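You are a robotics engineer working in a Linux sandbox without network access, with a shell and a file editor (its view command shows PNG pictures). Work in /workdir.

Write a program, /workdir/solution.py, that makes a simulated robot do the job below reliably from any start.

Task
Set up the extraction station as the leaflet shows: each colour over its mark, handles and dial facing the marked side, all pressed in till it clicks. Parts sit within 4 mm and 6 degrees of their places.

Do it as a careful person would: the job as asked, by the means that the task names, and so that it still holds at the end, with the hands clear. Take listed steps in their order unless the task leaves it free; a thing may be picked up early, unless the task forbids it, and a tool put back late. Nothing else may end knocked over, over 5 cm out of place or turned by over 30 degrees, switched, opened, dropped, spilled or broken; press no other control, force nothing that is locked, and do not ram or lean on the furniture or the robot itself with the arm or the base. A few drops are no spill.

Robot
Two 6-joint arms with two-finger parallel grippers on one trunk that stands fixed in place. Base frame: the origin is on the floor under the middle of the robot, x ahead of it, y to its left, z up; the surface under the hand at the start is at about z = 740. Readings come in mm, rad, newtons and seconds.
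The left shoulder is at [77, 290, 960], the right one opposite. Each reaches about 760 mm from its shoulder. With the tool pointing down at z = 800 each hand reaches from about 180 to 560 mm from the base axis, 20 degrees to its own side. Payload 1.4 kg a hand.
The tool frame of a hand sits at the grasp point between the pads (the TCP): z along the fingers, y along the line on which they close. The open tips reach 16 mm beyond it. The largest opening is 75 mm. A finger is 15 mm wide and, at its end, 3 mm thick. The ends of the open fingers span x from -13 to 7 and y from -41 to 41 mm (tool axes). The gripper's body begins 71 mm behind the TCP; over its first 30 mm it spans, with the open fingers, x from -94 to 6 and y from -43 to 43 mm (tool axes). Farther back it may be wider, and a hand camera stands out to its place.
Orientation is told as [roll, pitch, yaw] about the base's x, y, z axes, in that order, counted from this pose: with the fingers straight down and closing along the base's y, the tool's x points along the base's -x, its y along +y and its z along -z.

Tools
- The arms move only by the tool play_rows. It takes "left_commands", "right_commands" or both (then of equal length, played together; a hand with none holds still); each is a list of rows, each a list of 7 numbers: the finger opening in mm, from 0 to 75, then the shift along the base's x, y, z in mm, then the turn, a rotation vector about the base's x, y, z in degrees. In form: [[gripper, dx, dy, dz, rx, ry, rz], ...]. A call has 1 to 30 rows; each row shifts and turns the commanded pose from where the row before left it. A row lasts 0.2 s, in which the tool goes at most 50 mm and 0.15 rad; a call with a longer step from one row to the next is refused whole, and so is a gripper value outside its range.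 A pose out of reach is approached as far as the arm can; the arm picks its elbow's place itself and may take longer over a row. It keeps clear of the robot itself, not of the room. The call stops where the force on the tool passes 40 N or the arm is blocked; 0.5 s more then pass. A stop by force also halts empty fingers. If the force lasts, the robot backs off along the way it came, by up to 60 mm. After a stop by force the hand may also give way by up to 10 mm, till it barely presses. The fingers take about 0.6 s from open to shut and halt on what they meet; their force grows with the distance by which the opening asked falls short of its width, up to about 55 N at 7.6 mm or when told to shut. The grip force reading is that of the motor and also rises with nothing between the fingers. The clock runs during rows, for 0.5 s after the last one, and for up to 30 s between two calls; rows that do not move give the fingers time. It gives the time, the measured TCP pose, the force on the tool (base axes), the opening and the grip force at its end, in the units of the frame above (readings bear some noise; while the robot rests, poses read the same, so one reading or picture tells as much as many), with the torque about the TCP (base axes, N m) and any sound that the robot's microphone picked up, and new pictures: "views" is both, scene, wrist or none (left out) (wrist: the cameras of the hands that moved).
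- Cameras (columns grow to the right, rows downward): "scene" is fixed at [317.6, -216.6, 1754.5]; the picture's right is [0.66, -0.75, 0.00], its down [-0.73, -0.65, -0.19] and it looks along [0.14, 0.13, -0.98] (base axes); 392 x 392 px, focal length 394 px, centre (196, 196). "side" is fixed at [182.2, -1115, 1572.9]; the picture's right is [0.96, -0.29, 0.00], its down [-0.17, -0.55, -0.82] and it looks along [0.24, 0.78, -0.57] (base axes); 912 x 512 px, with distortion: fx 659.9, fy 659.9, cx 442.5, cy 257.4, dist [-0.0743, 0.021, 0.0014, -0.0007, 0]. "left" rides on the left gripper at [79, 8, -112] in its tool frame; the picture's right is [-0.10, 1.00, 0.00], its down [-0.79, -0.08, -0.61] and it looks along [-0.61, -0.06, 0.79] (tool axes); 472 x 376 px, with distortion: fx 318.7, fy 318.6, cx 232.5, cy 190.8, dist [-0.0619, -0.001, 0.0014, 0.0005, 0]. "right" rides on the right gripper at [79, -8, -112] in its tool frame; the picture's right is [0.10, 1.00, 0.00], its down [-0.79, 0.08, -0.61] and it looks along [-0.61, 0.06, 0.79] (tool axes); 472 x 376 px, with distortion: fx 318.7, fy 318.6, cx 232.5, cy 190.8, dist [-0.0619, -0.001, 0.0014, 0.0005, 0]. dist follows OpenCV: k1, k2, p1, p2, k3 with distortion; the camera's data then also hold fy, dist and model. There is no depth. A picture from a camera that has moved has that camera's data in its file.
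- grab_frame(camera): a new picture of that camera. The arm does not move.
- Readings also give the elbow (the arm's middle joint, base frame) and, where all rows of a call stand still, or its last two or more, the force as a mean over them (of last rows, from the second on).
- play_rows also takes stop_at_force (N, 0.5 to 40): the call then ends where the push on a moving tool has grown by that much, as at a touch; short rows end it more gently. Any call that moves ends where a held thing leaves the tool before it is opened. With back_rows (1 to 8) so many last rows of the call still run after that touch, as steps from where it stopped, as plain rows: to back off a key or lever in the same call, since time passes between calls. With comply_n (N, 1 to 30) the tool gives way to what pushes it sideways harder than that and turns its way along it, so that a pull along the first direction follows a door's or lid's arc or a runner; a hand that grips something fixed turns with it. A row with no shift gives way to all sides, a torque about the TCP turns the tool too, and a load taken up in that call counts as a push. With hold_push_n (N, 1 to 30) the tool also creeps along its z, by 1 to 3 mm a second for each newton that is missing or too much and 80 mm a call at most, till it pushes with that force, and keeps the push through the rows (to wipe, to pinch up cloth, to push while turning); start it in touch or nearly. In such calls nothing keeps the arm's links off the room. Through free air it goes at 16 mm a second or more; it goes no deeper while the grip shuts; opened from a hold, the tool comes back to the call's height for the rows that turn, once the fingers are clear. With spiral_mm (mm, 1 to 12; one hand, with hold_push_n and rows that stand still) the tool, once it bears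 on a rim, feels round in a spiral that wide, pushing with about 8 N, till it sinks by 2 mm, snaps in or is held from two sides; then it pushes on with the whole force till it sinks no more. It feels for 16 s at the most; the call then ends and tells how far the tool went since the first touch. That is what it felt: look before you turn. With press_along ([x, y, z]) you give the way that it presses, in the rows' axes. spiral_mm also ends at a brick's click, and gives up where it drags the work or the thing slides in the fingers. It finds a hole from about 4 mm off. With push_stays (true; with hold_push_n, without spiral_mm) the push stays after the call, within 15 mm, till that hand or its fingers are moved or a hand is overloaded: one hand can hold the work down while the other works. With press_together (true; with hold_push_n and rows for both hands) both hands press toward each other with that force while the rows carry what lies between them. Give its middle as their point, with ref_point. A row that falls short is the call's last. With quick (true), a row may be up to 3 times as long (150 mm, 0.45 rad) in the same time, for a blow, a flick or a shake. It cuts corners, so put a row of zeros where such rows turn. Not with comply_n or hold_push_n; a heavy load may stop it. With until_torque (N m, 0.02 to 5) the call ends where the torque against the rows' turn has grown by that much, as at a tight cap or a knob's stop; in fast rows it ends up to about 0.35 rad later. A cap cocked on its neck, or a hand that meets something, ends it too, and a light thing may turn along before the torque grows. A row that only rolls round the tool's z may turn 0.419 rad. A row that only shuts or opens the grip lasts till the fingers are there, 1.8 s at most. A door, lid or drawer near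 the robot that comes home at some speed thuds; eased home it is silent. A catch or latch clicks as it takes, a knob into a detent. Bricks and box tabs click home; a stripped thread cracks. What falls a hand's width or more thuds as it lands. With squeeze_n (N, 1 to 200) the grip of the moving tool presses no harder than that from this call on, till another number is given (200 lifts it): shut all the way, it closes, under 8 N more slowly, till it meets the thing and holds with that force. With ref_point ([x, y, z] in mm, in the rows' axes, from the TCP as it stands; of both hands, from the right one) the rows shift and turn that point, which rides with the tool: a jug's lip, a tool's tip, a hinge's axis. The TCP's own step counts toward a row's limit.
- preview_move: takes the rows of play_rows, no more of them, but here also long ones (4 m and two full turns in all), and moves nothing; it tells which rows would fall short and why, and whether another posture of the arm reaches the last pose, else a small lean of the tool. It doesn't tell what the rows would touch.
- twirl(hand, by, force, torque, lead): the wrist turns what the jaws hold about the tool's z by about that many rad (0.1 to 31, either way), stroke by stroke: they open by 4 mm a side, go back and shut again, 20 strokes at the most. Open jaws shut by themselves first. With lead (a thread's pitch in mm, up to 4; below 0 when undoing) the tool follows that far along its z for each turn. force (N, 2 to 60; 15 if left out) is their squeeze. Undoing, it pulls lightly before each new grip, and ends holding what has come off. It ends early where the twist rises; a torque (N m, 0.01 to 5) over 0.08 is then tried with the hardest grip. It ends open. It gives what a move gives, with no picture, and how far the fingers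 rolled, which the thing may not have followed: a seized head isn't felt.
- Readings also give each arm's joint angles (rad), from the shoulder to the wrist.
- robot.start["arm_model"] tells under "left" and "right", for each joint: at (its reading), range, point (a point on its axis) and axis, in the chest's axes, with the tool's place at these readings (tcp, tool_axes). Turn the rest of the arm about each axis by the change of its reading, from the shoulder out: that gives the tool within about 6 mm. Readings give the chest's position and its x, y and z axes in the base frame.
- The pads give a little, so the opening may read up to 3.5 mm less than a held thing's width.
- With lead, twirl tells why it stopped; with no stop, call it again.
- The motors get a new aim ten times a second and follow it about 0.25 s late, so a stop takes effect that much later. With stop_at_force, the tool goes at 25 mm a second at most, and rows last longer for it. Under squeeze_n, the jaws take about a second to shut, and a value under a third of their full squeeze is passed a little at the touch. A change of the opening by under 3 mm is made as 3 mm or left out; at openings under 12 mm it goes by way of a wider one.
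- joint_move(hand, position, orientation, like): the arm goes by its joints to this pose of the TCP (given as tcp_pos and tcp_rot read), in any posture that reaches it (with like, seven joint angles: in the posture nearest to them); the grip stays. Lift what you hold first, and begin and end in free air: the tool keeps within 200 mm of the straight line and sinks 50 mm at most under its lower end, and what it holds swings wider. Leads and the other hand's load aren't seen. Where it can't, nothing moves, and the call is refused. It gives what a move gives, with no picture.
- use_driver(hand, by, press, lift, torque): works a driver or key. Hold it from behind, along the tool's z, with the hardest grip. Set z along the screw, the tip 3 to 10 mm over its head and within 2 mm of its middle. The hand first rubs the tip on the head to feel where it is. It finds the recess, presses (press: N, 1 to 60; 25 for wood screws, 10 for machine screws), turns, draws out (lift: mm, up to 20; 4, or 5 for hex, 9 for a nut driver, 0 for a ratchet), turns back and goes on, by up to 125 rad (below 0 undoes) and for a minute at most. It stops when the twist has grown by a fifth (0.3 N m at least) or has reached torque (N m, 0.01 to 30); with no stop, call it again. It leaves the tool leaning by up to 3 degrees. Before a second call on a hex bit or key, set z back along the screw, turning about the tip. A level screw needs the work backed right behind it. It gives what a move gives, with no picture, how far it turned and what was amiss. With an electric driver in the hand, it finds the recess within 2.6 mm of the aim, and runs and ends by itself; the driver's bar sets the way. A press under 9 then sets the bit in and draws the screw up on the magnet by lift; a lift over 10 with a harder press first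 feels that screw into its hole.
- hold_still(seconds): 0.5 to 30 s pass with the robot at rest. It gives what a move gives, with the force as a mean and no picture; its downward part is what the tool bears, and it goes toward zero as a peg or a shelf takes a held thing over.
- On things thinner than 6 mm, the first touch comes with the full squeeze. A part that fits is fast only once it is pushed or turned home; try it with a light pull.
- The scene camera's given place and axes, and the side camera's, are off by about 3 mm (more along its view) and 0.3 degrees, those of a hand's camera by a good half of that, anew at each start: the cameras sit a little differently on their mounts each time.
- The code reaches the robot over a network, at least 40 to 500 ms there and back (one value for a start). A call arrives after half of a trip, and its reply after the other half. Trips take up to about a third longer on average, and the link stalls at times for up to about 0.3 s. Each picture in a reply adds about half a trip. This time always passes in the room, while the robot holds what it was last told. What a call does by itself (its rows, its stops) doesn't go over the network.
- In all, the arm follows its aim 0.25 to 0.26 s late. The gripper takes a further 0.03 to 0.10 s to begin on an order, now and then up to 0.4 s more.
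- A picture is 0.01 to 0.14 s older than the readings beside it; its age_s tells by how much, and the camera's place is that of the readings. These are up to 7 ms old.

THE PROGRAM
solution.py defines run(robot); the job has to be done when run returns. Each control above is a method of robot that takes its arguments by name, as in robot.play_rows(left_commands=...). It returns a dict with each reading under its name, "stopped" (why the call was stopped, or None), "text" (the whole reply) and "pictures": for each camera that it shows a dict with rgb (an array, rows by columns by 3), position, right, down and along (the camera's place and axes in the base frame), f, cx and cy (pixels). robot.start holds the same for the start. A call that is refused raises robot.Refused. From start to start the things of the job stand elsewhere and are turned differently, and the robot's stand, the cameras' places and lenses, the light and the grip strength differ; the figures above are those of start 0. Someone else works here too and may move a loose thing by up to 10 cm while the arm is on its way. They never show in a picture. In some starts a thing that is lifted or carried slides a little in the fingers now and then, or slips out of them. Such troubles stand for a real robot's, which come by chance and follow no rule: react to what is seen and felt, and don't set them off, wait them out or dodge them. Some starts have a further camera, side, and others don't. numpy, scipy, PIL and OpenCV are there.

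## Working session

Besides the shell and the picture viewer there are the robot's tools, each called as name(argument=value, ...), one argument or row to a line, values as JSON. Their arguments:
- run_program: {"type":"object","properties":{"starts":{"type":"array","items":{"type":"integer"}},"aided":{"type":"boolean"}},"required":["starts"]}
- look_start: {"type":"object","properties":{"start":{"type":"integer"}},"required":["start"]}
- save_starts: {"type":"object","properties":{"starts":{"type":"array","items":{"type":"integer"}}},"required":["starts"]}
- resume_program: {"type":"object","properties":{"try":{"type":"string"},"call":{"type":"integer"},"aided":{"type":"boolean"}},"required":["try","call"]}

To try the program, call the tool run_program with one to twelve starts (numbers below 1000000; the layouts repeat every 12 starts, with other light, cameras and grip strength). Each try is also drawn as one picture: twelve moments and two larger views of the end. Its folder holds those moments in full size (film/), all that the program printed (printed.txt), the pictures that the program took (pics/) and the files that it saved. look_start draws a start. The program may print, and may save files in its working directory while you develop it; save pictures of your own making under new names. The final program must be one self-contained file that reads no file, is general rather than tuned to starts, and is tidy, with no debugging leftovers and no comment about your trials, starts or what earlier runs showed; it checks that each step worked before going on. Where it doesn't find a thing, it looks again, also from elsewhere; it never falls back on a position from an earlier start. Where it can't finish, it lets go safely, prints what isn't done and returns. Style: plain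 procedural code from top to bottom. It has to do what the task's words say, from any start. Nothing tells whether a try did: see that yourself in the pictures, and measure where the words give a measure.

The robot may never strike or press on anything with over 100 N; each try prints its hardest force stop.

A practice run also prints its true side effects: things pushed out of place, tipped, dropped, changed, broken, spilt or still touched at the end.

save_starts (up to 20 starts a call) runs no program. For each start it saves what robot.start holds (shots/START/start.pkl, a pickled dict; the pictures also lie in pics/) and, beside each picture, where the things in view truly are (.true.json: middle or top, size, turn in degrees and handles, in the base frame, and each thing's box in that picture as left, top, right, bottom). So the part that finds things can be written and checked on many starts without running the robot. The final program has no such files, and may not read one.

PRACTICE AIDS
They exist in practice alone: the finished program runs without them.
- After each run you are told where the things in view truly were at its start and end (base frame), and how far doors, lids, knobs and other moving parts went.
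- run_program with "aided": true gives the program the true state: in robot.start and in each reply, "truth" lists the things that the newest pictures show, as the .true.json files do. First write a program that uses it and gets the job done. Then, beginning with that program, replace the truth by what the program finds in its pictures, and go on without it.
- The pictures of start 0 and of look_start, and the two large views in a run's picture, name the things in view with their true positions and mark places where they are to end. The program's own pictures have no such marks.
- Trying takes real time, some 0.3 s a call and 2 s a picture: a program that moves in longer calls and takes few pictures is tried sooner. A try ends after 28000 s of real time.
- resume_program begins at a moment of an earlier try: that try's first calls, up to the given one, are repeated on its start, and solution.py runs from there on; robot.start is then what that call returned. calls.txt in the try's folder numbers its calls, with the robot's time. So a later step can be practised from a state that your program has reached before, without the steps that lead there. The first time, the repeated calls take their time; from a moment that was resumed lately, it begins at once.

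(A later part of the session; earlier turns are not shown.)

```bash
cd /workdir; cat src/e_steps.py
```

```text
# ---------------------------------------------------------------- finding things

# For the rack and the top: the height at which it sits in the tank and how deep it goes in, where
# and from where it is gripped, its width there, its weight, and the room that the fingers take up.
BODIES = dict(rack=dict(seat=6.0, depth=86, point=(0, 0, 70), yaw=90, width=59, weight=2, cover=((-40, -8, 80), (40, 30, 150))),
              top=dict(seat=80.0, depth=12, point=(0, 0, 38), yaw=180, width=26, weight=3, cover=((-24, -20, 30), (10, 20, 110))))
LOOKOUTS = dict(right=[((330, -250, 960), 12, 0), ((450, -330, 940), 15, 0), ((420, -150, 940), 15, 0),
                       ((300, -330, 960), -12, 0), ((300, -130, 960), -12, 0)],
                left=[((340, 120, 960), 8, -10), ((430, 130, 950), 15, -10), ((330, 110, 980), 20, -65),
                      ((320, 200, 960), -10, 0), ((400, 60, 985), 20, -45)])
PARKED = dict(right=tool((300, -380, 960), 0, 0), left=tool((310, 190, 975), 15, -30))
CRUISE = BENCH + 190


def label(thing):
    if isinstance(thing, str):
        return thing
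    return thing['kind'] if thing['kind'] == 'gauge' else '%s %s' % (COLOURS[thing['colour']], thing['kind'])


def model_of(name):
    """The thing's model and spots as far as it has been built up or emptied."""
    if name == 'stand':
        return stand_model(S['parts']), stand_spots(S['parts'])
    fitted = [p for p in S['parts'] if p['at'] == name]
    pieces = [(part_model(p), seat_of(p)) for p in fitted]
    spots = [(*(seat_of(p) + p['band'] * Z), p['colour'], .5) for p in fitted if p['kind'] != 'gauge']
    if name == 'tank':
        spots += ring_spots(-42, 16) + [(113, 0, 48, YELLOW, 1), (-98, 0, 32, YELLOW, .5)]
        if 'rack' in S['done']:
            pieces.append((obstacle(rack_model), BODIES['rack']['seat'] * Z))
        if 'top' in S['done']:
            model, upper = model_of('top')
            pieces.append((model, BODIES['top']['seat'] * Z))
            spots += [(x, y, z + BODIES['top']['seat'], colour, weight / 2) for x, y, z, colour, weight in upper]
        return joined((tank_model, 0 * Z), *pieces), spots
    if S['right']['load'] == name:
        pieces.append((lambda eye: (np.zeros((0, 11)), [BODIES[name]['cover']]), 0 * Z))
    model, z = (rack_model, 42) if name == 'rack' else (top_model, 37)
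    return joined((model, 0 * Z), *pieces), spots + ring_spots(0, z)


def spot(view, name, guess=None, wide=True):
    """The thing's pose in this picture, or None."""
    model, spots = model_of(name)

    def candidates():
        if guess is not None:
            yield guess
            yield aligned(view, spots, guess)
            yield from search(view, spots, guess[:3, 3], 50, guess[2, 3], 4)
            yield from (frame(view['T'][:3, :3] @ e) @ guess for e in 9 * spokes(6))
        if wide:
            yield from search(view, spots, (480, -100), 400, BENCH if guess is None else guess[2, 3], 10)

    best, most = None, .48
    dbg_try(view, name, guess, wide)  #DBG
    for T0 in candidates():
        T, share, met = fit(view, model, T0)
        if .3 < share < .9:
            T, share, met = fit(view, model, T)
        expected = guess is not None and norm(twist(guess, T) * [1, 1, 1, 150, 150, 150]) < 20
        merit = share - .7 * norm(T[:2, 2]) - (0 if expected else .06)
        if merit > most and met > (35 if expected else 70) and T[2, 2] > .975:
            best, most = T, merit
            most_met = met  #DBG
        if most > .65:
            break
    dbg('  no', name, 'in #%d' % view['id']) if best is None else dbg_fit(view, name, best, most, most_met)  #DBG
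    return best


def enter(name, T):
    """Puts a thing on the map, with all that sits in one place with it."""
    levels = dict(tank=0.0, **{body: BODIES[body]['seat'] for body in BODIES if body in S['done']})
    S['map'][name] = T
    if name in levels:
        S['map'].update({other: raised(T, level - levels[name]) for other, level in levels.items()})


def centred(part, held):
    """The part's pose in the hand, with its gripped place midway between the fingers."""
    return frame(-apply(held, part['grip'] * Z)[1] * Y) @ held


def part_fit(view, part, starts, spread, pivot):
    """The best of the fits from these poses. The fingers hide nothing of a part that is between them."""
    view, spread = dict(view, free=np.ones_like(view['free'])), (*spread, 8 if part['kind'] in FACING else .1)
    return max((fit(view, part_model(part), T, spread, (6, 4, 2, 2), pivot) for T in starts), key=lambda f: f[2])


def follow(view, part):
    """Keeps track of how the part lies between the fingers, in which it may have slid, swung or turned."""
    tilt = .7 if part['kind'] == 'tube' else 2
    T0, spread, pivot = view['H'] @ centred(part, part['held']), (.3, .5, 3, tilt, tilt / 2), apply(inv(part['held']), 0 * Z)
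    T, share, met = part_fit(view, part, [T0], spread, pivot)
    if met < .8 * part['met']:
        others = [T0 @ frame(z * Z) for z in (8, 4, -4, -8, -12)] + [T0 @ flat(0 * Z, yaw) for yaw in (-15, 15)]
        other = part_fit(view, part, others, spread, pivot)
        T, share, met = other if other[2] > 1.15 * met else (T, share, met)
    dbg_fit(view, (part['kind'], part['colour']), T, share, met)  #DBG
    dbg('   follow', six(twist(np.eye(4), inv(view['H'] @ part['held']) @ T)), width('left'), tn(part))  #DBG
    if share > .4:
        part.update(held=inv(view['H']) @ T, met=met)


def look(hand, name):
    """Looks from where the hand is and enters the thing in the map; gives the view if it was seen."""
    view, part = snap(hand), S[hand]['load']
    if isinstance(part, dict):
        follow(view, part)
        view = covered(view, [apply(view['H'] @ part['held'], body) for body in part_bodies(part)])
    T = spot(view, name, S['map'].get(name))
    if T is None:
        return None
    if name == 'tank' and 'top' in S['done']:
        port, share, met = fit(view, port_model, T, (2, 2, .3, .1, .1, .1), (4, 3, 2, 2))
        dbg_fit(view, 'port', port, share, met)  #DBG
        T = port if share > .6 else T
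    enter(name, levelled(hand, view['H'], T))
    return dict(view, found=T)


def locate(hand, name):
    """Finds the thing from where the hand is, else from one lookout after the other."""
    view = look(hand, name)
    for p, pitch, yaw in LOOKOUTS[hand]:
        if view is None:
            travel(hand, tool(p, pitch, yaw), 960)
            view = look(hand, name)
    if view is None:
        raise Trouble('the %s is nowhere to be seen' % name)
    return view


def read_colours(view):
    """Gives the parts in the stand their colours; tells whether the picture left no doubt."""
    hues, sure = spot_maps(view), True
    for kind in ('tube', 'stopcock', 'cartridge'):
        row, seen = [p for p in S['parts'] if p['kind'] == kind], []
        for part in row:
            centre = apply(view['found'], part['place'] + part['band'] * Z)
            front = centre + part['r'] * unit((view['T'][:3, 3] - centre) * [1, 1, 0])
            u, v = project(view, front + np.outer(np.linspace(-2, 3, 6), Z)).T
            seen.append([map_coordinates(hues[colour], [v, u], order=1).mean() for colour in range(3)])
        ranked = sorted((np.array(seen)[range(3), order].sum(), order) for order in permutations(range(3)))
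        dbg(kind, ranked[-2:])  #DBG
        sure &= ranked[-1][0] - ranked[-2][0] > .7
        for part, colour in zip(row, ranked[-1][1]):
            part['colour'] = colour
    return sure


def survey():
    for hand in SIDE:
        jump(hand, tool(*LOOKOUTS[hand][0]))
    for p, pitch, yaw in LOOKOUTS['left']:
        travel('left', tool(p, pitch, yaw))
        S['parts'] = full_stock()
        view = look('left', 'stand')
        if view is not None and read_colours(view):
            break
    else:
        S['parts'] = []
        raise Trouble('the parts in the stand cannot be made out')
    for name in ('rack', 'tank', 'top'):
        locate('right', name)


def watch():
    """Puts the left hand where it sees the whole tank from its marked side, and looks."""
    tank = S['map']['tank']
    yaw = np.clip(heading(tank) % -360 + 85, -85, -40)
    if not S['left']['load']:
        S['left']['opening'] = 75
    travel('left', tool(apply(flat((*tank[:2, 3], BENCH + 235), yaw), -210 * X), 34, yaw), 960)
    return locate('left', 'tank')


# ---------------------------------------------------------------- taking hold and letting go

def before_top(T):
    """T, moved out over the tank's marked side if it is where the cartridges stand in the way."""
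    x, y, _ = apply(inv(S['map']['tank']), T[:3, 3])
    return frame(S['map']['tank'][:3, 1] * (-70 - y)) @ T if abs(x) < 150 and -70 < y < 60 else T


def travel(hand, T, height=0.0, pace=35):
    """Goes to T, up first and down last, no lower on the way than the lower end or this height."""
    here = pose(hand)
    top = max(height, min(here[2, 3], T[2, 3]))
    ends = [within_reach(hand, raised(end, top - end[2, 3])) if end[2, 3] < top else end for end in (here, T)]
    if hand == 'left' and 'top' in S['done'] and norm(twist(here, T)[:2]) > 30:
        ends[1:1] = [before_top(end) for end in ends]
    stops = [here, *ends, T]
    move(hand, *[(b, pace) for a, b in zip(stops, stops[1:]) if norm(twist(a, b) * [1, 1, 1, 99, 99, 99]) > .01])


def grasp_pose(hand, point, yaw, pitches, stops):
    """How to hold the hand, in a thing's frame, to take it at point and bring it to all these poses.

    A nearly stretched arm is inexact, so a lean that leaves the elbow well bent comes first."""
    for bend in (.85, 0):
        for G in (tool(point, pitch, yaw) for pitch in pitches):
            if all(reached and q[2] > bend for q, _, reached in (solve(hand, T @ G) for T in stops)):
                return G
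    return None


def approach(hand, name, choose, opening, clear, back=0, within=12):
    """Brings the open fingers to the grasp that choose gives, looking anew till the thing is where it was thought."""
    if S[hand]['load']:
        raise Trouble('the %s hand is not free' % hand)
    height = CRUISE if hand == 'left' else 900
    for _ in range(6):
        G = choose(S['map'][name])
        if G is None:
            raise Trouble('the %s is out of reach' % name)
        hover = frame(Z * clear + back * unit(G[:3, 0] * [1, 1, 0])) @ G
        S[hand]['opening'] = opening
        travel(hand, S['map'][name] @ hover, height)
        locate(hand, name)
        off = twist(pose(hand), S['map'][name] @ hover)
        dbg('approach', name, 'pitch', np.degrees(np.arccos(-G[2, 2])), 'off', six(off))  #DBG
        if norm(off * [1, 1, .5, 100, 100, 100]) < within:
            goal = S['map'][name] @ G
            settle(hand, raised(goal, clear - 18), 3, 2)
            move(hand, (goal, 8))
            dbg('  at grasp', twist(pose(hand), goal)[:3])  #DBG
            return G
        height = 0 if norm(off[:3]) < 25 else 900
    raise Trouble('the hand does not get over the %s' % name)


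def take_hold(hand, thing, size):
    """Shuts the fingers; if they meet something of the right width, that is the hand's load from now on."""
    opening = S[hand]['opening']
    grip(hand, 0)
    dbg('grip', label(thing), width(hand), tn(thing))  #DBG
    if not size - 4.5 < width(hand) < size + 3:
        let_go(hand, opening, 55)
        raise Trouble('the fingers missed the %s' % label(thing))
    S[hand]['load'] = thing


def let_go(hand, opening, lift):
    """Takes all force off the hand, opens it and draws it straight up."""
    here = pose(hand)
    S[hand].update(lag=S[hand]['lag'] / 2, load=None)
    play(hand, bearing(hand, here, 0 * Z))
    grip(hand, opening)
    move(hand, (raised(here, min(lift, 25)), 8), (raised(here, lift), 20))


# ---------------------------------------------------------------- tank, rack and top

WORKPLACES = [flat((405, y, BENCH), -158) for y in (-90, -75, -105, -60, -120)]
WAYSIDE = [flat((x, y, BENCH), yaw) for x in (450, 500, 550, 590) for yaw in (-135, -110, -85) for y in (-90, -120, -150)]
FOOTPRINTS = dict(tank=[((-85, -43), (85, 43)), ((-108, -12), (125, 12))], rack=[((-77, -34), (77, 34))],
                  top=[((-85, -43), (85, 43))], stand=[((-66, -88), (66, 88))])


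def room(name, T):
    """The gap between the thing, if it stood at T, and the nearest other thing."""
    points = apply(T, [(x, y, 0) for low, high in FOOTPRINTS[name]
                       for x in np.linspace(low[0], high[0], 12) for y in np.linspace(low[1], high[1], 4)])
    gaps = []
    for other in set(FOOTPRINTS) - {name, *S['done']}:
        local = apply(inv(S['map'][other]), points)[:, :2]
        gaps += [norm(local - np.clip(local, *box), axis=1).min() for box in FOOTPRINTS[other]]
    return min(gaps)


def tank_route(start, goal):
    """The tank's pose half way, and its lift: low if there is room to pass between the other things."""
    def gap(via):
        return min(room('tank', twisted(via, k * twist(via, end))) for end in (start, goal) for k in np.linspace(0, .9, 7))

    middle = twisted(start, twist(start, goal) / 2)
    via = max((frame((x, y, 0)) @ middle for x in (0, 40) for y in (0, -20, 20)), key=lambda T: min(gap(T), 25))
    return (via, 30) if gap(via) > 15 else (middle, 105)


def tank_is_handy():
    offsets = [twist(S['map']['tank'], place) for place in WORKPLACES]
    return any(norm(off[:2]) < 35 and abs(off[5]) < .2 for off in offsets)


def tank_stops(start, goal):
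    """The poses through which the tank is carried."""
    goal = raised(goal, start[2, 3] - BENCH)
    via, lift = tank_route(start, goal)
    return [start, raised(start, lift), raised(via, lift), raised(goal, lift), goal]


def tank_routes(T):
    """The ways to the roomiest workplace and, should one grasp not go that far, to places short of it."""
    workplace = max(WORKPLACES, key=lambda place: min(room('tank', place), 30))
    return (tank_stops(T, goal) for goal in [workplace] + [place for place in WAYSIDE if room('tank', place) > 15])


def tank_grasp(T):
    choices = (grasp_pose('right', (81, 0, 80), 90, range(10, 65, 5), [raised(T, 45), *stops]) for stops in tank_routes(T))
    return next((G for G in choices if G is not None), None)


def carry_tank():
    """Carries the tank by its end wall."""
    G = approach('right', 'tank', tank_grasp, 30, 45, 50)
    tank = S['map']['tank']
    stops = min(tank_routes(tank), key=lambda stops: sum(not solve('right', T @ G)[2] for T in stops[2:]))
    take_hold('right', 'tank', 6)
    here = pose('right')
    S['right']['held'] = inv(here) @ tank
    _, lifted, via, over, end = [T @ inv(tank) @ here for T in stops]
    dbg('tank goal', stops[-1][:2, 3], heading(stops[-1]), 'lift', lifted[2, 3] - here[2, 3])  #DBG
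    play('right', bearing('right', here, (8 if 'rack' in S['done'] else 6) * Z, apply(S['right']['held'], (8, 0, 40))))
    move('right', (raised(here, 20), 8), (lifted, 15), (via, 20), (over, 20))
    set_down(end)


def place_tank():
< truncated lines 325-388 >
    G = approach('right', name, lambda T: body_grasp(name, T), min(spec['width'] + 24, 75), 45)
    take_hold('right', name, spec['width'])
    here = pose('right')
    S['right'].update(force=spec['weight'] * Z, lever=apply(inv(G), 20 * Z), held=inv(G))
    move('right', (raised(here, 20), 8), (raised(here, 110 if here[2, 3] < CRUISE - 90 else 50), 20))


def seen_in_tank(name, height):
    """The body's pose in the tank's frame, as the left hand sees the two together."""
    view = look('left', 'tank') or watch()
    if not tank_is_handy():
        raise Trouble('the tank has been moved')
    T = spot(view, name, view['found'] @ frame(height * Z), False)
    if T is None:
        raise Trouble('the %s cannot be made out at the tank' % name)
    dbg('rel', (inv(view['found']) @ T)[:3, 3], rpy(inv(view['found']) @ T), tn(name), tn('tank'))  #DBG
    return inv(view['found']) @ T


def is_seated(name, seen):
    """The camera looks down across the tank, so an error of distance shows as lower and farther back."""
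    off = twist(frame(BODIES[name]['seat'] * Z), seen)
    return abs(off[2] + .6 * off[1]) < 4 and norm(off[:2]) < 6 and norm(off[3:]) < .06


def wiggle(hand, T, radius):
    """Circles about T, so that what rests on a rim finds its way in."""
    move(hand, *[(frame(radius * min(k / 8, 1) * turn(k * np.pi / 4 * Z) @ X) @ T, 7) for k in range(1, 17)], (T, 7))


def lower_body(name):
    """The right hand lowers the rack or the top into the tank, guided by the left hand's camera."""
    spec, arm = BODIES[name], S['right']
    tank, gap, as_taken = S['map']['tank'], spec['depth'] + 18, arm['held']
    over = raised(tank, spec['seat'] + gap + 15) @ inv(arm['held'])
    travel('right', over, over[2, 3], 25)
    for shift in (1.2, -.8, 3.2, .2, 2.2, -2.8):
        seat = frame((-.8, shift, spec['seat']))
        for _ in range(4):
            view = snap('right')
            T, share, met = fit(view, model_of(name)[0], view['H'] @ arm['held'], (6, 6, 6, 5, 5, 5), pivot=spec['point'])
            dbg_fit(view, name, T, share, met)  #DBG
            if share > .6:
                dbg('held', six(twist(arm['held'], inv(view['H']) @ T)))  #DBG
                arm['held'] = inv(view['H']) @ T
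            if norm(twist(as_taken, arm['held'])[3:]) > .15:
                raise Trouble('it has swung in the fingers')
            settle('right', raised(tank @ seat @ inv(arm['held']), gap), tries=2)
            seen = seen_in_tank(name, spec['seat'] + gap)
            tank = levelled('right', pose('right'), pose('right') @ arm['held'] @ inv(seen))
            gap = spec['depth'] + 8
            if norm(twist(raised(seat, gap), seen) * [1, 1, .2, 60, 60, 80]) < 2.5:
                break
        end = tank @ seat @ inv(arm['held'])
        hover, entry = raised(end, gap), raised(end, max(spec['depth'] - 16, 0))
        move('right', *run_up('right', hover), (entry, 6))
        dbg('entry', six(twist(entry, pose('right'))), tn(name))  #DBG
        if name == 'top':
            arm['force'] = -Z
            wiggle('right', entry, 6)
        if pose('right')[2, 3] < entry[2, 3] + 8:
            move('right', (end, 7))
            play('right', bearing('right', pose('right'), -5 * Z))
            dbg('down', six(twist(end, pose('right'))))  #DBG
            if is_seated(name, seen_in_tank(name, spec['seat'] + pose('right')[2, 3] - end[2, 3])):
                return
        arm['force'] = spec['weight'] * Z
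        move('right', (raised(pose('right'), hover[2, 3] + 5 - pose('right')[2, 3]), 8))
    raise Trouble('the %s does not go into the tank' % name)


def fit_body(name):
    view = place_tank()
    T = spot(view, name, raised(view['found'], BODIES[name]['seat']), False)
    if T is None or not is_seated(name, inv(view['found']) @ T):
        take_body(name)
        lower_body(name)
        S['map'][name] = pose('right') @ S['right']['held']
        let_go('right', min(BODIES[name]['width'] + 24, 75), 80)
        travel('right', PARKED['right'])
        if not is_seated(name, seen_in_tank(name, BODIES[name]['seat'])):
            raise Trouble('the %s sits askew' % name)
    S['done'].append(name)
    enter('tank', S['map']['tank'])


# ---------------------------------------------------------------- tubes, stopcocks, cartridges and gauge

PUSHES = (5, 10, 13, 16, 19, 22)  # N


def place_in(part, host):
    return frame(part['place'] if host == 'stand' else seat_of(part))


def seated_hand(part, host):
    return S['map'][host] @ place_in(part, host) @ inv(part['held'])


def part_grasp(part, T):
    """The grasp on the part, in the frame of the stand or the host in which it sits and whose pose is T."""
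    home, seat = T @ place_in(part, part['at']), S['map'][part['host']] @ place_in(part, part['host'])
    stops = [seat, raised(seat, max(CRUISE - part['grip'] - seat[2, 3], 45))]
    if part['at'] == 'stand':
        stops += [home, raised(home, 100 - part['foot'])]
    G = grasp_pose('left', part['grip'] * Z, 90, range(15, 50, 5), stops)
    return None if G is None else place_in(part, part['at']) @ G


def take_part(part):
    """Grips the part where it sits and notes how it lies in the hand."""
    source, place = part['at'], place_in(part, part['at'])
    opening = 2 * part['r'] + 22 if source == 'stand' else part['leave']
    G = approach('left', source, lambda T: part_grasp(part, T), opening, 45, 0, 6)
    take_hold('left', part, 2 * part['r'])
    view = snap('left')
    seen = spot(view, source, S['map'][source], False)
    T0 = (view['H'] @ inv(G) if seen is None else seen) @ place
    T0 = view['H'] @ centred(part, inv(view['H']) @ T0)
    spread = (1.5 if part['kind'] == 'tube' else .3, .6, .7 if source == 'stand' else 4, .7, 3)
    T, share, met = part_fit(view, part, [T0 @ flat(0 * Z, yaw) for yaw in turns(part)], spread, part['grip'] * Z)
    dbg_fit(view, (part['kind'], part['colour']), T, share, met)  #DBG
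    part.update(held=inv(view['H']) @ (T if share > .5 else T0), met=met, at='hand')
    middle = apply(part['held'], part['grip'] * Z)[1]
    dbg('  held', six(twist(inv(place) @ G, inv(part['held']))), 'middle', middle, S['left']['middle'])  #DBG
    S['left']['middle'] += .7 * middle
    part['held'] = frame(-.7 * middle * Y) @ part['held']


def press(part, goal, forces):
    """Pushes harder step by step, till the part snaps in or slides in the fingers."""
    lever = apply(part['held'], part['grip'] * Z)
    for force in forces:
        short = pose('left')[2, 3] - goal[2, 3]
        if S['snapped'] or short < -7:
            break
        T = raised(goal, min(short, 3))
        rows = bearing('left', T, -force * Z, lever)
        if force > 16:
            rows += bearing('left', T, -force * Z) * 3 + bearing('left', T, -13 * Z)
        play('left', rows)
        dbg('  push', force, six(twist(goal, pose('left'))), tn(part), tn('tank') if part['kind'] == 'gauge' else '', S['reply']['left_ft_force'])  #DBG


def come_near(part, host, gap):
    """Brings the held part to a little over its place, by way of a look from on high."""
    for _ in range(3):
        over = seated_hand(part, host)
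        travel('left', before_top(raised(over, max(CRUISE - over[2, 3], 15))), CRUISE, 30)
        if look('left', host):
            break
        locate('left', host)
    if host == 'rack' and not tank_is_handy():
        raise Trouble('the tank has been moved')
    aside = S['map'][host][:3, 0] * (25 if host == 'tank' else 0)
    travel('left', frame(aside + (gap + 8) * Z) @ seated_hand(part, host), pose('left')[2, 3], 20)


def line_up(part, host, gap):
    """Looks and corrects till the held part hovers over its place."""
    lost = 0
    for _ in range(8):
        expected = seated_hand(part, host)
        if not look('left', host) or norm(twist(expected, seated_hand(part, host))[:2]) > 20:
            dbg('  LOST SIGHT')  #DBG
            lost += 1
            if lost > 2:
                break
            come_near(part, host, gap)
            continue
        hover = raised(seated_hand(part, host), gap)
        dbg('  hover off', six(twist(pose('left'), hover)))  #DBG
        if norm(twist(pose('left'), hover) * [1, 1, .4, 50, 50, 30]) < 4.5:
            return
        settle('left', hover, tries=1)
    raise Trouble('the hand does not get over the %s' % host)


def faced(part, host, goal):
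    """Turns the part in its hole to face the marks, which it won't do once it has snapped; gives the goal so turned."""
    if not look('left', host):
        return goal
    here, foot = pose('left'), (pose('left') @ part['held'])[:3, 3]
    yaw = twist(here, seated_hand(part, host))[5]
    dbg('  faced', np.degrees(yaw), tn(part), tn(host))  #DBG
    if abs(yaw) < .035:
        return goal
    swing = frame(foot) @ flat(0 * Z, np.degrees(yaw)) @ frame(-foot)
    move('left', (swing @ here, 3))
    return swing @ goal


def insert(part, host):
    """Sets the held part into its place at the station, or back into the stand.

    Where it lands beside the hole, it is lifted and tried again, a little farther out each time."""
    gap = (26 - part['foot'] if host == 'stand' else part['depth']) + 7
    clicks, presses = host in ('top', 'tank'), 0
    S['left']['side'] = -1 if host == 'tank' else 1  # keeps the fingers off the top's edge
    come_near(part, host, gap)
    for k in range(20):
        line_up(part, host, gap)
        goal = frame(.55 * np.sqrt(max(k - 1, 0)) * turn(2.4 * k * Z) @ X) @ seated_hand(part, host)
        entry, S['snapped'] = raised(goal, gap - 15), False
        settle('left', raised(goal, gap - 4), 1.2)
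        move('left', (entry, 4))
        off = twist(entry, pose('left'))
        dbg('  entry', k, six(off), tn(part))  #DBG
        if off[2] < 5 or off[2] < part['proud'] and norm(off[:2]) < 2.2:
            if gap > 15:
                move('left', (goal, 6))
            elif clicks and part['kind'] in FACING:
                goal = faced(part, host, goal)
            press(part, goal, PUSHES if clicks else (3, 6))
            if S['snapped'] if clicks else abs(pose('left')[2, 3] - goal[2, 3]) < 4:
                part['at'] = host
                let_go('left', part['leave'], 45)
                return
            presses += 1
        dbg('  MISSED', label(part))  #DBG
        play('left', bearing('left', pose('left'), 0 * Z))
        move('left', (raised(goal, gap + 3), 6))
        if presses > 2:
            break
    raise Trouble('it does not go home')


def misfit(view, part, host):
    """How far the part is from its place in the host, in mm and degrees; None if the view doesn't show it there."""
    if view is None:
        return None
    T0 = view['found'] @ place_in(part, host)
    starts = [T0 @ flat(z * Z, yaw) for z in (0, 7) for yaw in turns(part)]
    T, share, met = part_fit(view, part, starts, (1, 1, 4, 1, 1), 0 * Z)
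    dbg_fit(view, (part['kind'], part['colour']), T, share, met)  #DBG
    dbg('  sits', label(part), six(twist(T0, T)), share, tn(part), tn(host))  #DBG
    return (norm(twist(T0, T)[:3]), np.degrees(norm(twist(T0, T)[3:]))) if share > .4 else None


def inspect(part, host):
    """Takes the empty hand to another view of the part's place in the host."""
    T = S['map'][host] @ place_in(part, host) @ tool((20, -20, part['grip'] + 75), 25, 90)
    travel('left', within_reach('left', T), CRUISE)
    return misfit(locate('left', host), part, host)


def sits(error):
    return error is not None and error[0] < 4 and error[1] < 6


def fit_part(part):
    host = part['host']
    if host == 'rack' and not tank_is_handy():
        place_tank()
    if part['at'] == 'hand' and not S['left']['load']:
        part['at'] = next((place for place in ('stand', host) if inspect(part, place)), 'hand')
        if part['at'] == 'hand':
            raise Trouble('it has fallen')
    if part['at'] == 'stand':
        take_part(part)
        here = pose('left')
        move('left', (raised(here, 30 - part['foot']), 6), (raised(here, 100 - part['foot']), 20))
    elif part['at'] == host:
        take_part(part)
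        goal, S['snapped'] = seated_hand(part, host), False
        press(part, goal, (3, 6) if host == 'rack' else PUSHES[:5])
        part['at'] = host
        let_go('left', part['leave'], 45)
    if part['at'] == 'hand':
        insert(part, host)
    if not sits(misfit(look('left', host), part, host)) and not sits(inspect(part, host)):
        raise Trouble('it does not sit right')


# ---------------------------------------------------------------- the job

def back_off():
    """Draws the hands straight up and puts back what they hold."""
    for hand in SIDE:
        here = pose(hand)
        if S[hand]['load'] != 'tank' and here[2, 3] < CRUISE + 25:
            S[hand]['force'] = np.maximum(S[hand]['force'], 0) * Z
            move(hand, (within_reach(hand, raised(here, max(CRUISE - here[2, 3], 30))), 10))
    if S['right']['load']:
        put_down()
    travel('right', PARKED['right'], 900)
    if S['left']['load']:
        insert(S['left']['load'], 'stand')


def carry_out(step, *arguments):
    """Tries a step up to four times; tells whether it worked."""
    for _ in range(4):
        try:
            step(*arguments)
            return True
        except Trouble as trouble:
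            print('Trouble%s: %s.' % (''.join(' with the ' + label(thing) for thing in arguments), trouble))
        try:
            back_off()
        except Trouble as trouble:
            print('Trouble in backing off: %s.' % trouble)
    return False


def withdraw():
    """Lets go of what the left hand may still hold, low over a clear place, and parks both hands."""
    if S['right']['load']:
        put_down()
    part = S['left']['load']
    if part:
        places = [flat((x, y, BENCH + 4), -110) for x in range(360, 580, 30) for y in range(-60, 160, 30)]
        place = max(places, key=lambda T: (solve('left', T @ inv(part['held']))[2], room('rack', T)))
        travel('left', place @ inv(part['held']), CRUISE, 20)
        let_go('left', 60, 90)
    for hand in SIDE:
        travel(hand, PARKED[hand], 960 if hand == 'left' else 900)


def run(robot):
    wake(robot)
    if 'mark' not in S or not S['parts']: S.update(map={}, parts=[], done=[])  #DBG
    S.update(map={}, parts=[], done=[])  #FINAL
    if not S['parts'] and not carry_out(survey):
        print('Not done: nothing is set up.')
        return
    steps = []
    for kind in ('rack', 'tube', 'top', 'stopcock', 'cartridge', 'gauge'):
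        steps += [kind] if kind in BODIES else sorted((p for p in S['parts'] if p['kind'] == kind), key=lambda p: -p['colour'])
    while steps and dbg_skip(steps[0]): steps.pop(0)  #DBG
    while steps and carry_out(fit_body if isinstance(steps[0], str) else fit_part, steps[0]):
        dbg_mark(label(steps[0]).replace(' ', '_'))  #DBG
        steps.pop(0)
    carry_out(withdraw)
    print('Not done: %s.' % ', '.join(map(label, steps)) if steps else 'The station is set up.')
```

```bash
cd /workdir; cat src/c_arm.py; cat src/x_far.py; sed -n 320,392p src/e_steps.py
```

```text
# ---------------------------------------------------------------- the arms
# The joints are springs with friction: each trails its aim by LAG, on the side it came from.
# Every path is therefore aimed that much ahead, and a push is made by aiming past the stop.

JOINTS = [0, 1, 3, 4, 5, 6]
LAG = np.array([6, 13, 12, 9, 7, 10]) * 1e-3  # rad
STIFFNESS = np.array([80, 80, 80, 10, 10, 10]) * 1e3  # N mm per rad
DOWN = np.diag([-1., 1, -1])
SIDE = dict(left=1, right=-1)
SCALE = np.array([1, 1, 1, 70, 70, 70])  # weighs a turn against a shift
S = {}  # the robot, its last reply, and under each hand's name that arm's state


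class Trouble(Exception):
    """A step can't be finished."""


def tool(p, pitch, yaw):
    """A hand at p whose fingers lean by pitch toward the heading yaw."""
    return frame(p, Rotation.from_euler('yz', [-pitch, yaw], degrees=True).as_matrix() @ DOWN)


def raised(T, height):
    return frame(Z * height) @ T


def reading(hand):
    reply = S['reply']
    return frame(reply[hand + '_tcp_pos'], Rotation.from_euler('xyz', reply[hand + '_tcp_rot']).as_matrix() @ DOWN)


def pose(hand):
    """The hand's reading, with the lean taken out that its camera has shown it to have."""
    return twisted(reading(hand), np.r_[0, 0, 0, S[hand]['skew']])


def as_read(hand, T):
    return twisted(T, np.r_[0, 0, 0, -S[hand]['skew']])


def angles(hand):
    return np.array(S['reply'][hand + '_joint angles'])[JOINTS]


def width(hand):
    return S['reply'][hand + '_width']


def chain(hand, q):
    """The tool's pose and Jacobian at these joint angles."""
    model, T, axes, points = S[hand]['model'], S['chest'], [], []
    for j, angle in zip(JOINTS, q):
        axis, point = unit(np.array(model['axis'][j])), np.array(model['point'][j])
        axes.append(T[:3, :3] @ axis)
        points.append(apply(T, point))
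        R = turn(axis * (angle - model['at'][j]))
        T = T @ frame(point - R @ point, R)
    T = T @ frame(model['tcp'], Rotation.from_matrix(np.array(model['tool_axes']).T).as_matrix())
    return T, np.hstack([np.cross(axes, T[:3, 3] - np.array(points)), axes]).T


def solve(hand, T, q=None):
    """Joint angles and Jacobian for a pose, or the nearest within the joints' range, and whether it is reached with ease."""
    def damped(A):
        return np.linalg.solve(A.T @ A + 30 * np.eye(6), A.T @ e)

    low, high = np.array(S[hand]['model']['range'])[JOINTS].T + [[.05, .05, .25, .05, .05, .05], [-.05] * 6]
    q = np.clip(angles(hand) if q is None else q, low, high)
    for _ in range(40):
        at, J = chain(hand, q)
        e, A = twist(at, as_read(hand, T)) * SCALE, J * SCALE[:, None]
        step = damped(A)
        step = damped(A * ~((q <= low) & (step < 0) | (q >= high) & (step > 0)))
        if np.abs(step).max() < 5e-5:
            break
        q = np.clip(q + step * min(1, .3 / np.abs(step).max()), low, high)
    return q, J, norm(e) < 1 and q[2] > .53


def within_reach(hand, T):
    """T, drawn toward the shoulder as far as it takes for the arm to get there."""
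    inward = unit((apply(S['chest'], S[hand]['model']['point'][0]) - T[:3, 3]) * [1, 1, 0])
    return next((near for near in (frame(k * inward) @ T for k in range(0, 120, 10)) if solve(hand, near)[2]), T)


def call(name, **arguments):
    try:
        S['reply'] = getattr(S['robot'], name)(**arguments)
    except S['robot'].Refused as refusal:
        raise Trouble('a move was refused (%s)' % refusal)
    S['snapped'] |= 'heard: snap' in S['reply']['text']
    dbg_call(name, arguments)  #DBG
    return S['reply']


def jump(hand, T):
    """Goes a short way by the joints, which also makes the arm's aim known."""
    T = as_read(hand, T)
    rot = Rotation.from_matrix(T[:3, :3] @ DOWN).as_euler('xyz')
    call('joint_move', hand=hand, position=T[:3, 3].tolist(), orientation=rot.tolist(), like=list(S['reply'][hand + '_joint angles']))
    S[hand].update(aim=T, lag=np.zeros(6))


def aim_at(hand, T, J, longest=48):
    """The rows that take the aim to where it holds the hand at T, with the force that it is to bring to bear."""
    arm = S[hand]
    wrench = np.r_[arm['force'], np.cross(T[:3, :3] @ arm['lever'], arm['force'])]
    aim = twisted(as_read(hand, T), arm['bias'] + J @ (arm['lag'] + J.T @ wrench / STIFFNESS))
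    step, arm['aim'] = twist(arm['aim'], aim), aim
    n = int(max(norm(step[:3]) / longest, norm(step[3:]) / min(.145, longest / 150))) + 1
    return [[float(arm['opening']), *(step[:3] / n).tolist(), *np.degrees(step[3:] / n).tolist()]] * n


def bearing(hand, T, force, lever=None, pace=8):
    """The rows after which a hand resting at T bears on a point of its frame with this force."""
    S[hand].update(force=np.array(force, float), lever=S[hand]['lever'] if lever is None else lever)
    return aim_at(hand, T, solve(hand, T)[1], pace)


def play(hand, rows):
    """Plays the rows, and sees to it that they were played out and that the hand still has its load."""
    arm = S[hand]
    for k in range(0, len(rows), 30):
        reply = call('play_rows', **{hand + '_commands': rows[k:k + 30]})
        halt = reply['stopped'] or 'out of reach' in reply['text'] and 'the %s hand fell short' % hand
        if halt or arm['load'] and width(hand) < arm['gripped'] - 4:
            arm.update(aim=reading(hand), lag=np.zeros(6))
            call('hold_still', seconds=.5)
            if arm['load'] and width(hand) < arm['gripped'] - 4:
                halt = 'what the %s hand held slipped out' % hand
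                if isinstance(arm['load'], str):
                    T = pose(hand) @ arm['held']
                    S['map'][arm['load']] = flat((*T[:2, 3], BENCH), heading(T))
                dbg('SLIP at', pose(hand)[:3, 3], tn(arm['load']))  #DBG
                arm.update(load=None, force=0 * Z)
            jump(hand, pose(hand))
            raise Trouble(halt or 'the grip gave way')


def move(hand, *legs):
    """Goes straight through the legs, each a pose and a pace in mm per row, as nearly as the joints allow."""
    arm, rows, start = S[hand], [], pose(hand)
    q = solve(hand, start)[0]
    for goal, pace in legs:
        d = twist(start, goal)
        n = int(max(norm(d[:3]) / pace, norm(d[3:]) / min(.12, pace / 150))) + 1
        for k in range(1, n + 1):
            T, before = twisted(start, d * k / n), q
            q, J, reached = solve(hand, T, q)
            nearest = T if reached else twisted(chain(hand, q)[0], np.r_[0, 0, 0, arm['skew']])
            if norm(twist(nearest, T) * SCALE) > 30:
                play(hand, rows)
                raise Trouble('the %s hand does not reach that far' % hand)
            dbg('   clipped', six(twist(T, nearest))) if norm(twist(nearest, T) * SCALE) > 3 else None  #DBG
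            arm['lag'] = np.where(np.abs(q - before) > .003 / n, np.sign(q - before) * LAG, arm['lag'])
            rows += aim_at(hand, nearest, J)
        start = goal
    play(hand, rows)


def grip(hand, opening):
    S[hand]['opening'] = opening
    play(hand, [[float(opening)] + [0.0] * 6] * 2)
    S[hand]['gripped'] = width(hand)


def run_up(hand, T):
    """The legs by which every joint comes to T moving as it would to go on downward.

    The joints that take no part in that come from the hand's chosen side."""
    J = solve(hand, T)[1]
    rate = np.linalg.solve(J, [0, 0, -1, 0, 0, 0])
    sign = np.where(np.abs(rate) > 1e-4, np.sign(rate), S[hand]['side'])
    start = twisted(T, -J @ (sign * np.maximum(np.abs(rate) * 22, [.016, .03, .03, .03, .016, .016])))
    return [(start, 25)] * 3 + [(T, 4)]


def settle(hand, T, within=1.5, tries=3):
    """Comes to rest at T, always from the same side, and learns how far off the aim that ends."""
    most = np.array([7, 7, 9, .03, .03, .03])
    for _ in range(tries):
        move(hand, *run_up(hand, T))
        e = twist(pose(hand), T)
        S[hand]['bias'] = np.clip(S[hand]['bias'] + .7 * e, -most, most)
        dbg('settle', hand, six(e), 'bias', six(S[hand]['bias']))  #DBG
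        if norm(e * [1, 1, .4, 40, 40, 20]) < within:
            break


def snap(hand):
    """A new picture from that hand's camera, without what its fingers hide; H is the hand's pose in it."""
    picture = S['robot'].grab_frame(camera=hand)['pictures'][hand]
    view = make_view(picture)
    H = twisted(view['T'] @ inv(S[hand]['mount']), np.r_[0, 0, 0, S[hand]['skew']])
    view = covered(dict(view, T=H @ frame(-S[hand]['middle'] * Y) @ S[hand]['mount'], H=H), gripper_bodies(H, width(hand)), 5)
    dbg_view(hand, view, picture)  #DBG
    return view


def levelled(hand, H, T):
    """T stands upright in truth, so its lean as seen from H is the hand's: takes it out of both."""
    R = turn(np.cross(T[:3, 2], Z))
    S[hand]['skew'] = Rotation.from_matrix(R @ turn(S[hand]['skew'])).as_rotvec()
    return frame(H[:3, 3] - R @ H[:3, 3], R) @ T


def wake(robot):
    start = robot.start
    if dbg_resume(robot): return  #DBG
    S.update(robot=robot, reply=start, snapped=False, chest=frame(start['chest position'], np.array(start['chest axes']).T))
    for hand in SIDE:
        S[hand] = dict(model=start['arm_model'][hand], mount=inv(reading(hand)) @ make_view(start['pictures'][hand])['T'],
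                       aim=reading(hand), lag=np.zeros(6), bias=np.zeros(6), skew=np.zeros(3), side=1,
                       force=np.zeros(3), lever=np.zeros(3), opening=75, middle=0.0, load=None, gripped=0.0)


def run(robot):
    global tank_routes
    wake(robot)
    S.update(map={}, parts=[], done=[])
    survey()
    keep = tank_routes
    T = S['map']['tank']
    far = flat((T[0, 3] + (90 if T[0, 3] < 600 else 80), T[1, 3] - 10, BENCH), heading(T))
    tank_routes = lambda T: [[T, raised(T, 25), raised(twisted(T, twist(T, far) / 2), 25), raised(far, T[2, 3] - BENCH + 25), raised(far, T[2, 3] - BENCH)]]
    travel('left', PARKED['left'], 960)
    carry_out(carry_tank)
    tank_routes = keep
    travel('right', tool(*LOOKOUTS['right'][0]), 900)
    dbg('===== far', tn('tank'))
    print(carry_out(place_tank))
    move('right', (raised(here, 20), 8), (lifted, 15), (via, 20), (over, 20))
    set_down(end)


def place_tank():
    """Sees to it that the tank stands where both hands reach it; gives the left hand's view of it there."""
    for _ in range(5):
        if tank_is_handy():
            view = watch()
            if tank_is_handy():
                return view
        travel('left', PARKED['left'], 960)
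        carry_tank()
        if tank_is_handy():
            travel('right', PARKED['right'] if 'rack' in S['done'] else tool(*LOOKOUTS['right'][0]), 900)
    raise Trouble('the tank does not come within reach of both hands')


def set_down(end):
    """The right hand stands its load on the bench, which it reaches at the pose end."""
    name = S['right']['load']
    move('right', (raised(end, 20), 10), (end, 5))
    play('right', bearing('right', pose('right'), -2 * Z))
    T = pose('right') @ S['right']['held']
    enter(name, flat(T[:3, 3], heading(T)))
    let_go('right', 30 if name == 'tank' else 75, 60)
    dbg('set down', name, tn(name))  #DBG


def put_down():
    """Frees the right hand: its load goes to a clear place on the bench."""
    name, held = S['right']['load'], S['right']['held']
    level, T = S['map'][name][2, 3], pose('right') @ held
    if name == 'tank':
        places = [flat((*T[:2, 3], level), heading(T))] + [raised(place, level - BENCH) for place in WORKPLACES + WAYSIDE]
    else:
        level = min(level, BENCH + 5)
        places = [flat((x, y, level), -95) for x, y in ((440, -370), (480, -330), (340, -370), (470, -260))]
    end = max(places, key=lambda place: (solve('right', place @ inv(held))[2], min(room(name, place), 15))) @ inv(held)
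    if norm(twist(pose('right'), end)[:2]) > 15:
        travel('right', raised(end, 110), pose('right')[2, 3], 20)
    set_down(end)


def body_grasp(name, T):
    spec = BODIES[name]
    over = raised(S['map']['tank'], spec['seat'] + spec['depth'] + 25)
    return grasp_pose('right', spec['point'], spec['yaw'], range(0, 35, 10) if name == 'rack' else (0, 10), [T, raised(T, 110), over])


def draw_near():
    """Hooks the open fingers behind the top's bar and slides it to where the hand can take it from above."""
    G = approach('right', 'top', lambda T: grasp_pose('right', (0, 22, 36), 90, range(10, 65, 5), [T, raised(T, 40)]), 75, 40, 20)
    goal = flat((485, -335, S['map']['top'][2, 3]), -110)
    S['right'].update(force=np.array([-2, 0, -1.5]), lever=16 * Z)
    move('right', (goal @ G, 10))
    dbg('drawn', tn('top'), six(twist(pose('right'), goal @ G)))  #DBG
    S['right']['force'] = 0 * Z
    move('right', (frame((8, 0, 10)) @ goal @ G, 8), (frame((8, 0, 50)) @ goal @ G, 15), (frame((-60, 0, 110)) @ goal @ G, 25))
    S['map']['top'] = goal
    locate('right', 'top')


def take_body(name):
    """Lifts the rack or the top."""
    spec = BODIES[name]
    for _ in range(3):
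        if name == 'top' and body_grasp(name, frame(15 * X) @ S['map'][name]) is None:
            draw_near()
    G = approach('right', name, lambda T: body_grasp(name, T), min(spec['width'] + 24, 75), 45)
    take_hold('right', name, spec['width'])
    here = pose('right')
    S['right'].update(force=spec['weight'] * Z, lever=apply(inv(G), 20 * Z), held=inv(G))
```

```bash
cd /workdir; sed -n 80,140p runs/032_start9/dbg.txt; head -40 runs/032_start9/calls.txt | cut -c1-250; cat src/d_debug.py
```

```text
[55 204s]   see #51 tank [ 635.9 -139.8  738.5] rpy [   0.2    0.2 -127.4] 0.92 58
[55 204s] approach tank pitch 50.00 off [217.8  75.8 -96.6 -12.4 -37.2 -36.3]
[56 207s]   no tank in #52
[57 212s]   see #53 tank [ 634.2 -139.8  737.5] rpy [  -0.3   -0.1 -127.5] 0.88 70
[57 212s] approach tank pitch 50.00 off [218.2  76.1 -95.1 -12.3 -36.4 -36.1]
Trouble: the hand does not get over the tank.
[59 216s] ===== far [([612.0, -122.0, 786.0], -124.0, 0)]
[61 219s]   see #54 tank [ 625.7 -115.7  743.9] rpy [   1.7    1.8 -126.8] 0.76 77
[61 219s] approach tank pitch 35.00 off [-12.9  21.5   1.5  -0.1  -2.3   0.7]
[62 221s]   see #55 tank [ 617.7 -117.3  741.3] rpy [  -0.5   -0.8 -127.6] 0.90 185
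[62 221s] approach tank pitch 25.00 off [-0.2 -0.7  4.5 -0.4  0.8 -0.9]
[63 225s] settle right [ 1.7 -1.4  2.7 -0.2  0.   0.2] bias [ 1.2 -1.   1.9 -0.1  0.   0.1]
[64 226s]   at grasp [ 0.5 -0.6  0.4]
[65 229s] grip tank 5.80 [([612.0, -122.0, 786.0], -123.0, 0)]
[65 229s] tank goal [405. -90.] -158.00 lift 105.00
[72 245s] set down tank [([392.0, -98.0, 786.0], -152.0, 0)]
[74 250s]   see #56 tank [ 397.9 -102.6  746. ] rpy [   0.7    1.1 -154. ] 0.85 185
True
1 0.9 s joint_move
2 2.1 s joint_move
3 3.0 s play_rows
4 3.0 s grab_frame
5 4.0 s grab_frame
6 4.6 s grab_frame
7 5.4 s grab_frame
8 7.6 s play_rows
9 7.8 s grab_frame
10 11.0 s play_rows
11 11.1 s grab_frame
12 13.2 s play_rows
13 16.0 s play_rows
14 16.1 s grab_frame
15 20.5 s play_rows
16 20.6 s grab_frame
17 23.4 s play_rows
18 23.6 s grab_frame
19 28.8 s play_rows
20 28.9 s grab_frame
21 31.7 s play_rows
22 31.8 s grab_frame
23 37.0 s play_rows
24 37.1 s grab_frame
25 40.1 s play_rows
26 40.2 s grab_frame
27 45.1 s play_rows
28 45.2 s grab_frame
29 48.0 s play_rows
30 48.2 s grab_frame
31 53.0 s play_rows
32 53.1 s grab_frame
33 55.8 s play_rows
34 55.9 s grab_frame
35 60.4 s play_rows
36 60.5 s grab_frame
37 62.0 s play_rows
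38 65.4 s play_rows
39 65.5 s grab_frame
40 70.7 s play_rows


import pickle, re, os
np.set_printoptions(precision=1, suppress=True, linewidth=220)
LOG = []
DBG = open('dbg.txt', 'w')
import builtins
def print(*a, **k):
    builtins.print(*a, **k)
    if 'file' not in k: builtins.print(*a, file=DBG, flush=True)
def dbg(*a):
    print('[%d %.0fs]' % (len(LOG), S['reply']['time_s']), *[('%.2f' % x if isinstance(x, (float, np.floating)) else x) for x in a], flush=True, file=DBG)
def dbg_call(name, arguments):
    r = S['reply']
    LOG.append(dict(name=name, args=arguments, reply={k: v for k, v in r.items() if k != 'pictures'},
                    state={h: {k: v for k, v in S[h].items() if k in ('aim', 'lag', 'bias', 'skew')} for h in SIDE}))
    extra = [l for l in r['text'].split('\n') if l.strip() and not re.match(r'(left_|right_|time_s|chest |\w+ joints allow)', l)]
    if r['stopped'] or extra: dbg('   !', r['stopped'], extra)
VIEWS = []
def dbg_view(hand, view, picture):
    view['id'] = len(VIEWS)
    ok, jpg = cv2.imencode('.png', picture['rgb'])
    VIEWS.append(dict(hand=hand, picture=dict(picture, rgb=jpg), H=view['H'], T=view['T'], width=width(hand), call=len(LOG), truth=S['reply'].get('truth')))
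def dbg_save():
    pickle.dump((LOG, VIEWS), open('log.pkl', 'wb'))
def truth(name):
    return [(t['centre'], t['yaw'], t['tilt']) for t in S['reply'].get('truth', []) if name in t['name']]
STATE = None
def dbg_resume(robot):
    if STATE is None: return False
    import base64
    S.update(pickle.loads(base64.b64decode(STATE)))
    S.update(robot=robot)
    for p in S['parts']: p.update(PARTS[p['kind']])
    for h in SIDE: S[h].setdefault('bias', np.zeros(6))
    for h in SIDE:
        if isinstance(S[h]['load'], dict): S[h]['load'] = [p for p in S['parts'] if p['at'] == 'hand'][0]
    return True
def dbg_mark(tag):
    pickle.dump(dict({k: v for k, v in S.items() if k not in ('robot',)}, parts=[dict(p, model=None) for p in S['parts']], reply={k: v for k, v in S['reply'].items() if k != 'pictures'}, mark=tag), open('state_%s.pkl' % tag, 'wb'))
    dbg('=====', tag, 'calls so far', len(LOG) + len(VIEWS))
def dbg_fit(view, name, T, share, met):
    VIEWS[view['id']].setdefault('fits', []).append((name, T, share, met, [dict(p, model=None) for p in S['parts']], list(S['done'])))
    dbg('  see #%d' % view['id'], name, T[:3, 3], 'rpy', Rotation.from_matrix(T[:3, :3]).as_euler('xyz', degrees=True), share, int(met))
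def tn(part):
    if isinstance(part, str): return truth(dict(rack='rack', top='tank top', tank='vacuum tank', stand='stand')[part])
    return truth('gauge' if part['kind'] == 'gauge' else COLOURS[part['colour']] + dict(tube=' fraction', stopcock=' stop', cartridge=' sorb')[part['kind']])
def rpy(T): return Rotation.from_matrix(T[:3, :3]).as_euler('xyz', degrees=True)
def six(d): return np.r_[d[:3], np.degrees(d[3:])]
def dbg_skip(step): return step in S['done'] if isinstance(step, str) else step['at'] == step['host']
def dbg_try(view, name, guess, wide):
    VIEWS[view['id']].setdefault('tries', []).append((name, guess, wide, [dict(p, model=None) for p in S['parts']], list(S['done']), S['right']['load'], cv2.imencode('.png', view['free'])[1]))
```

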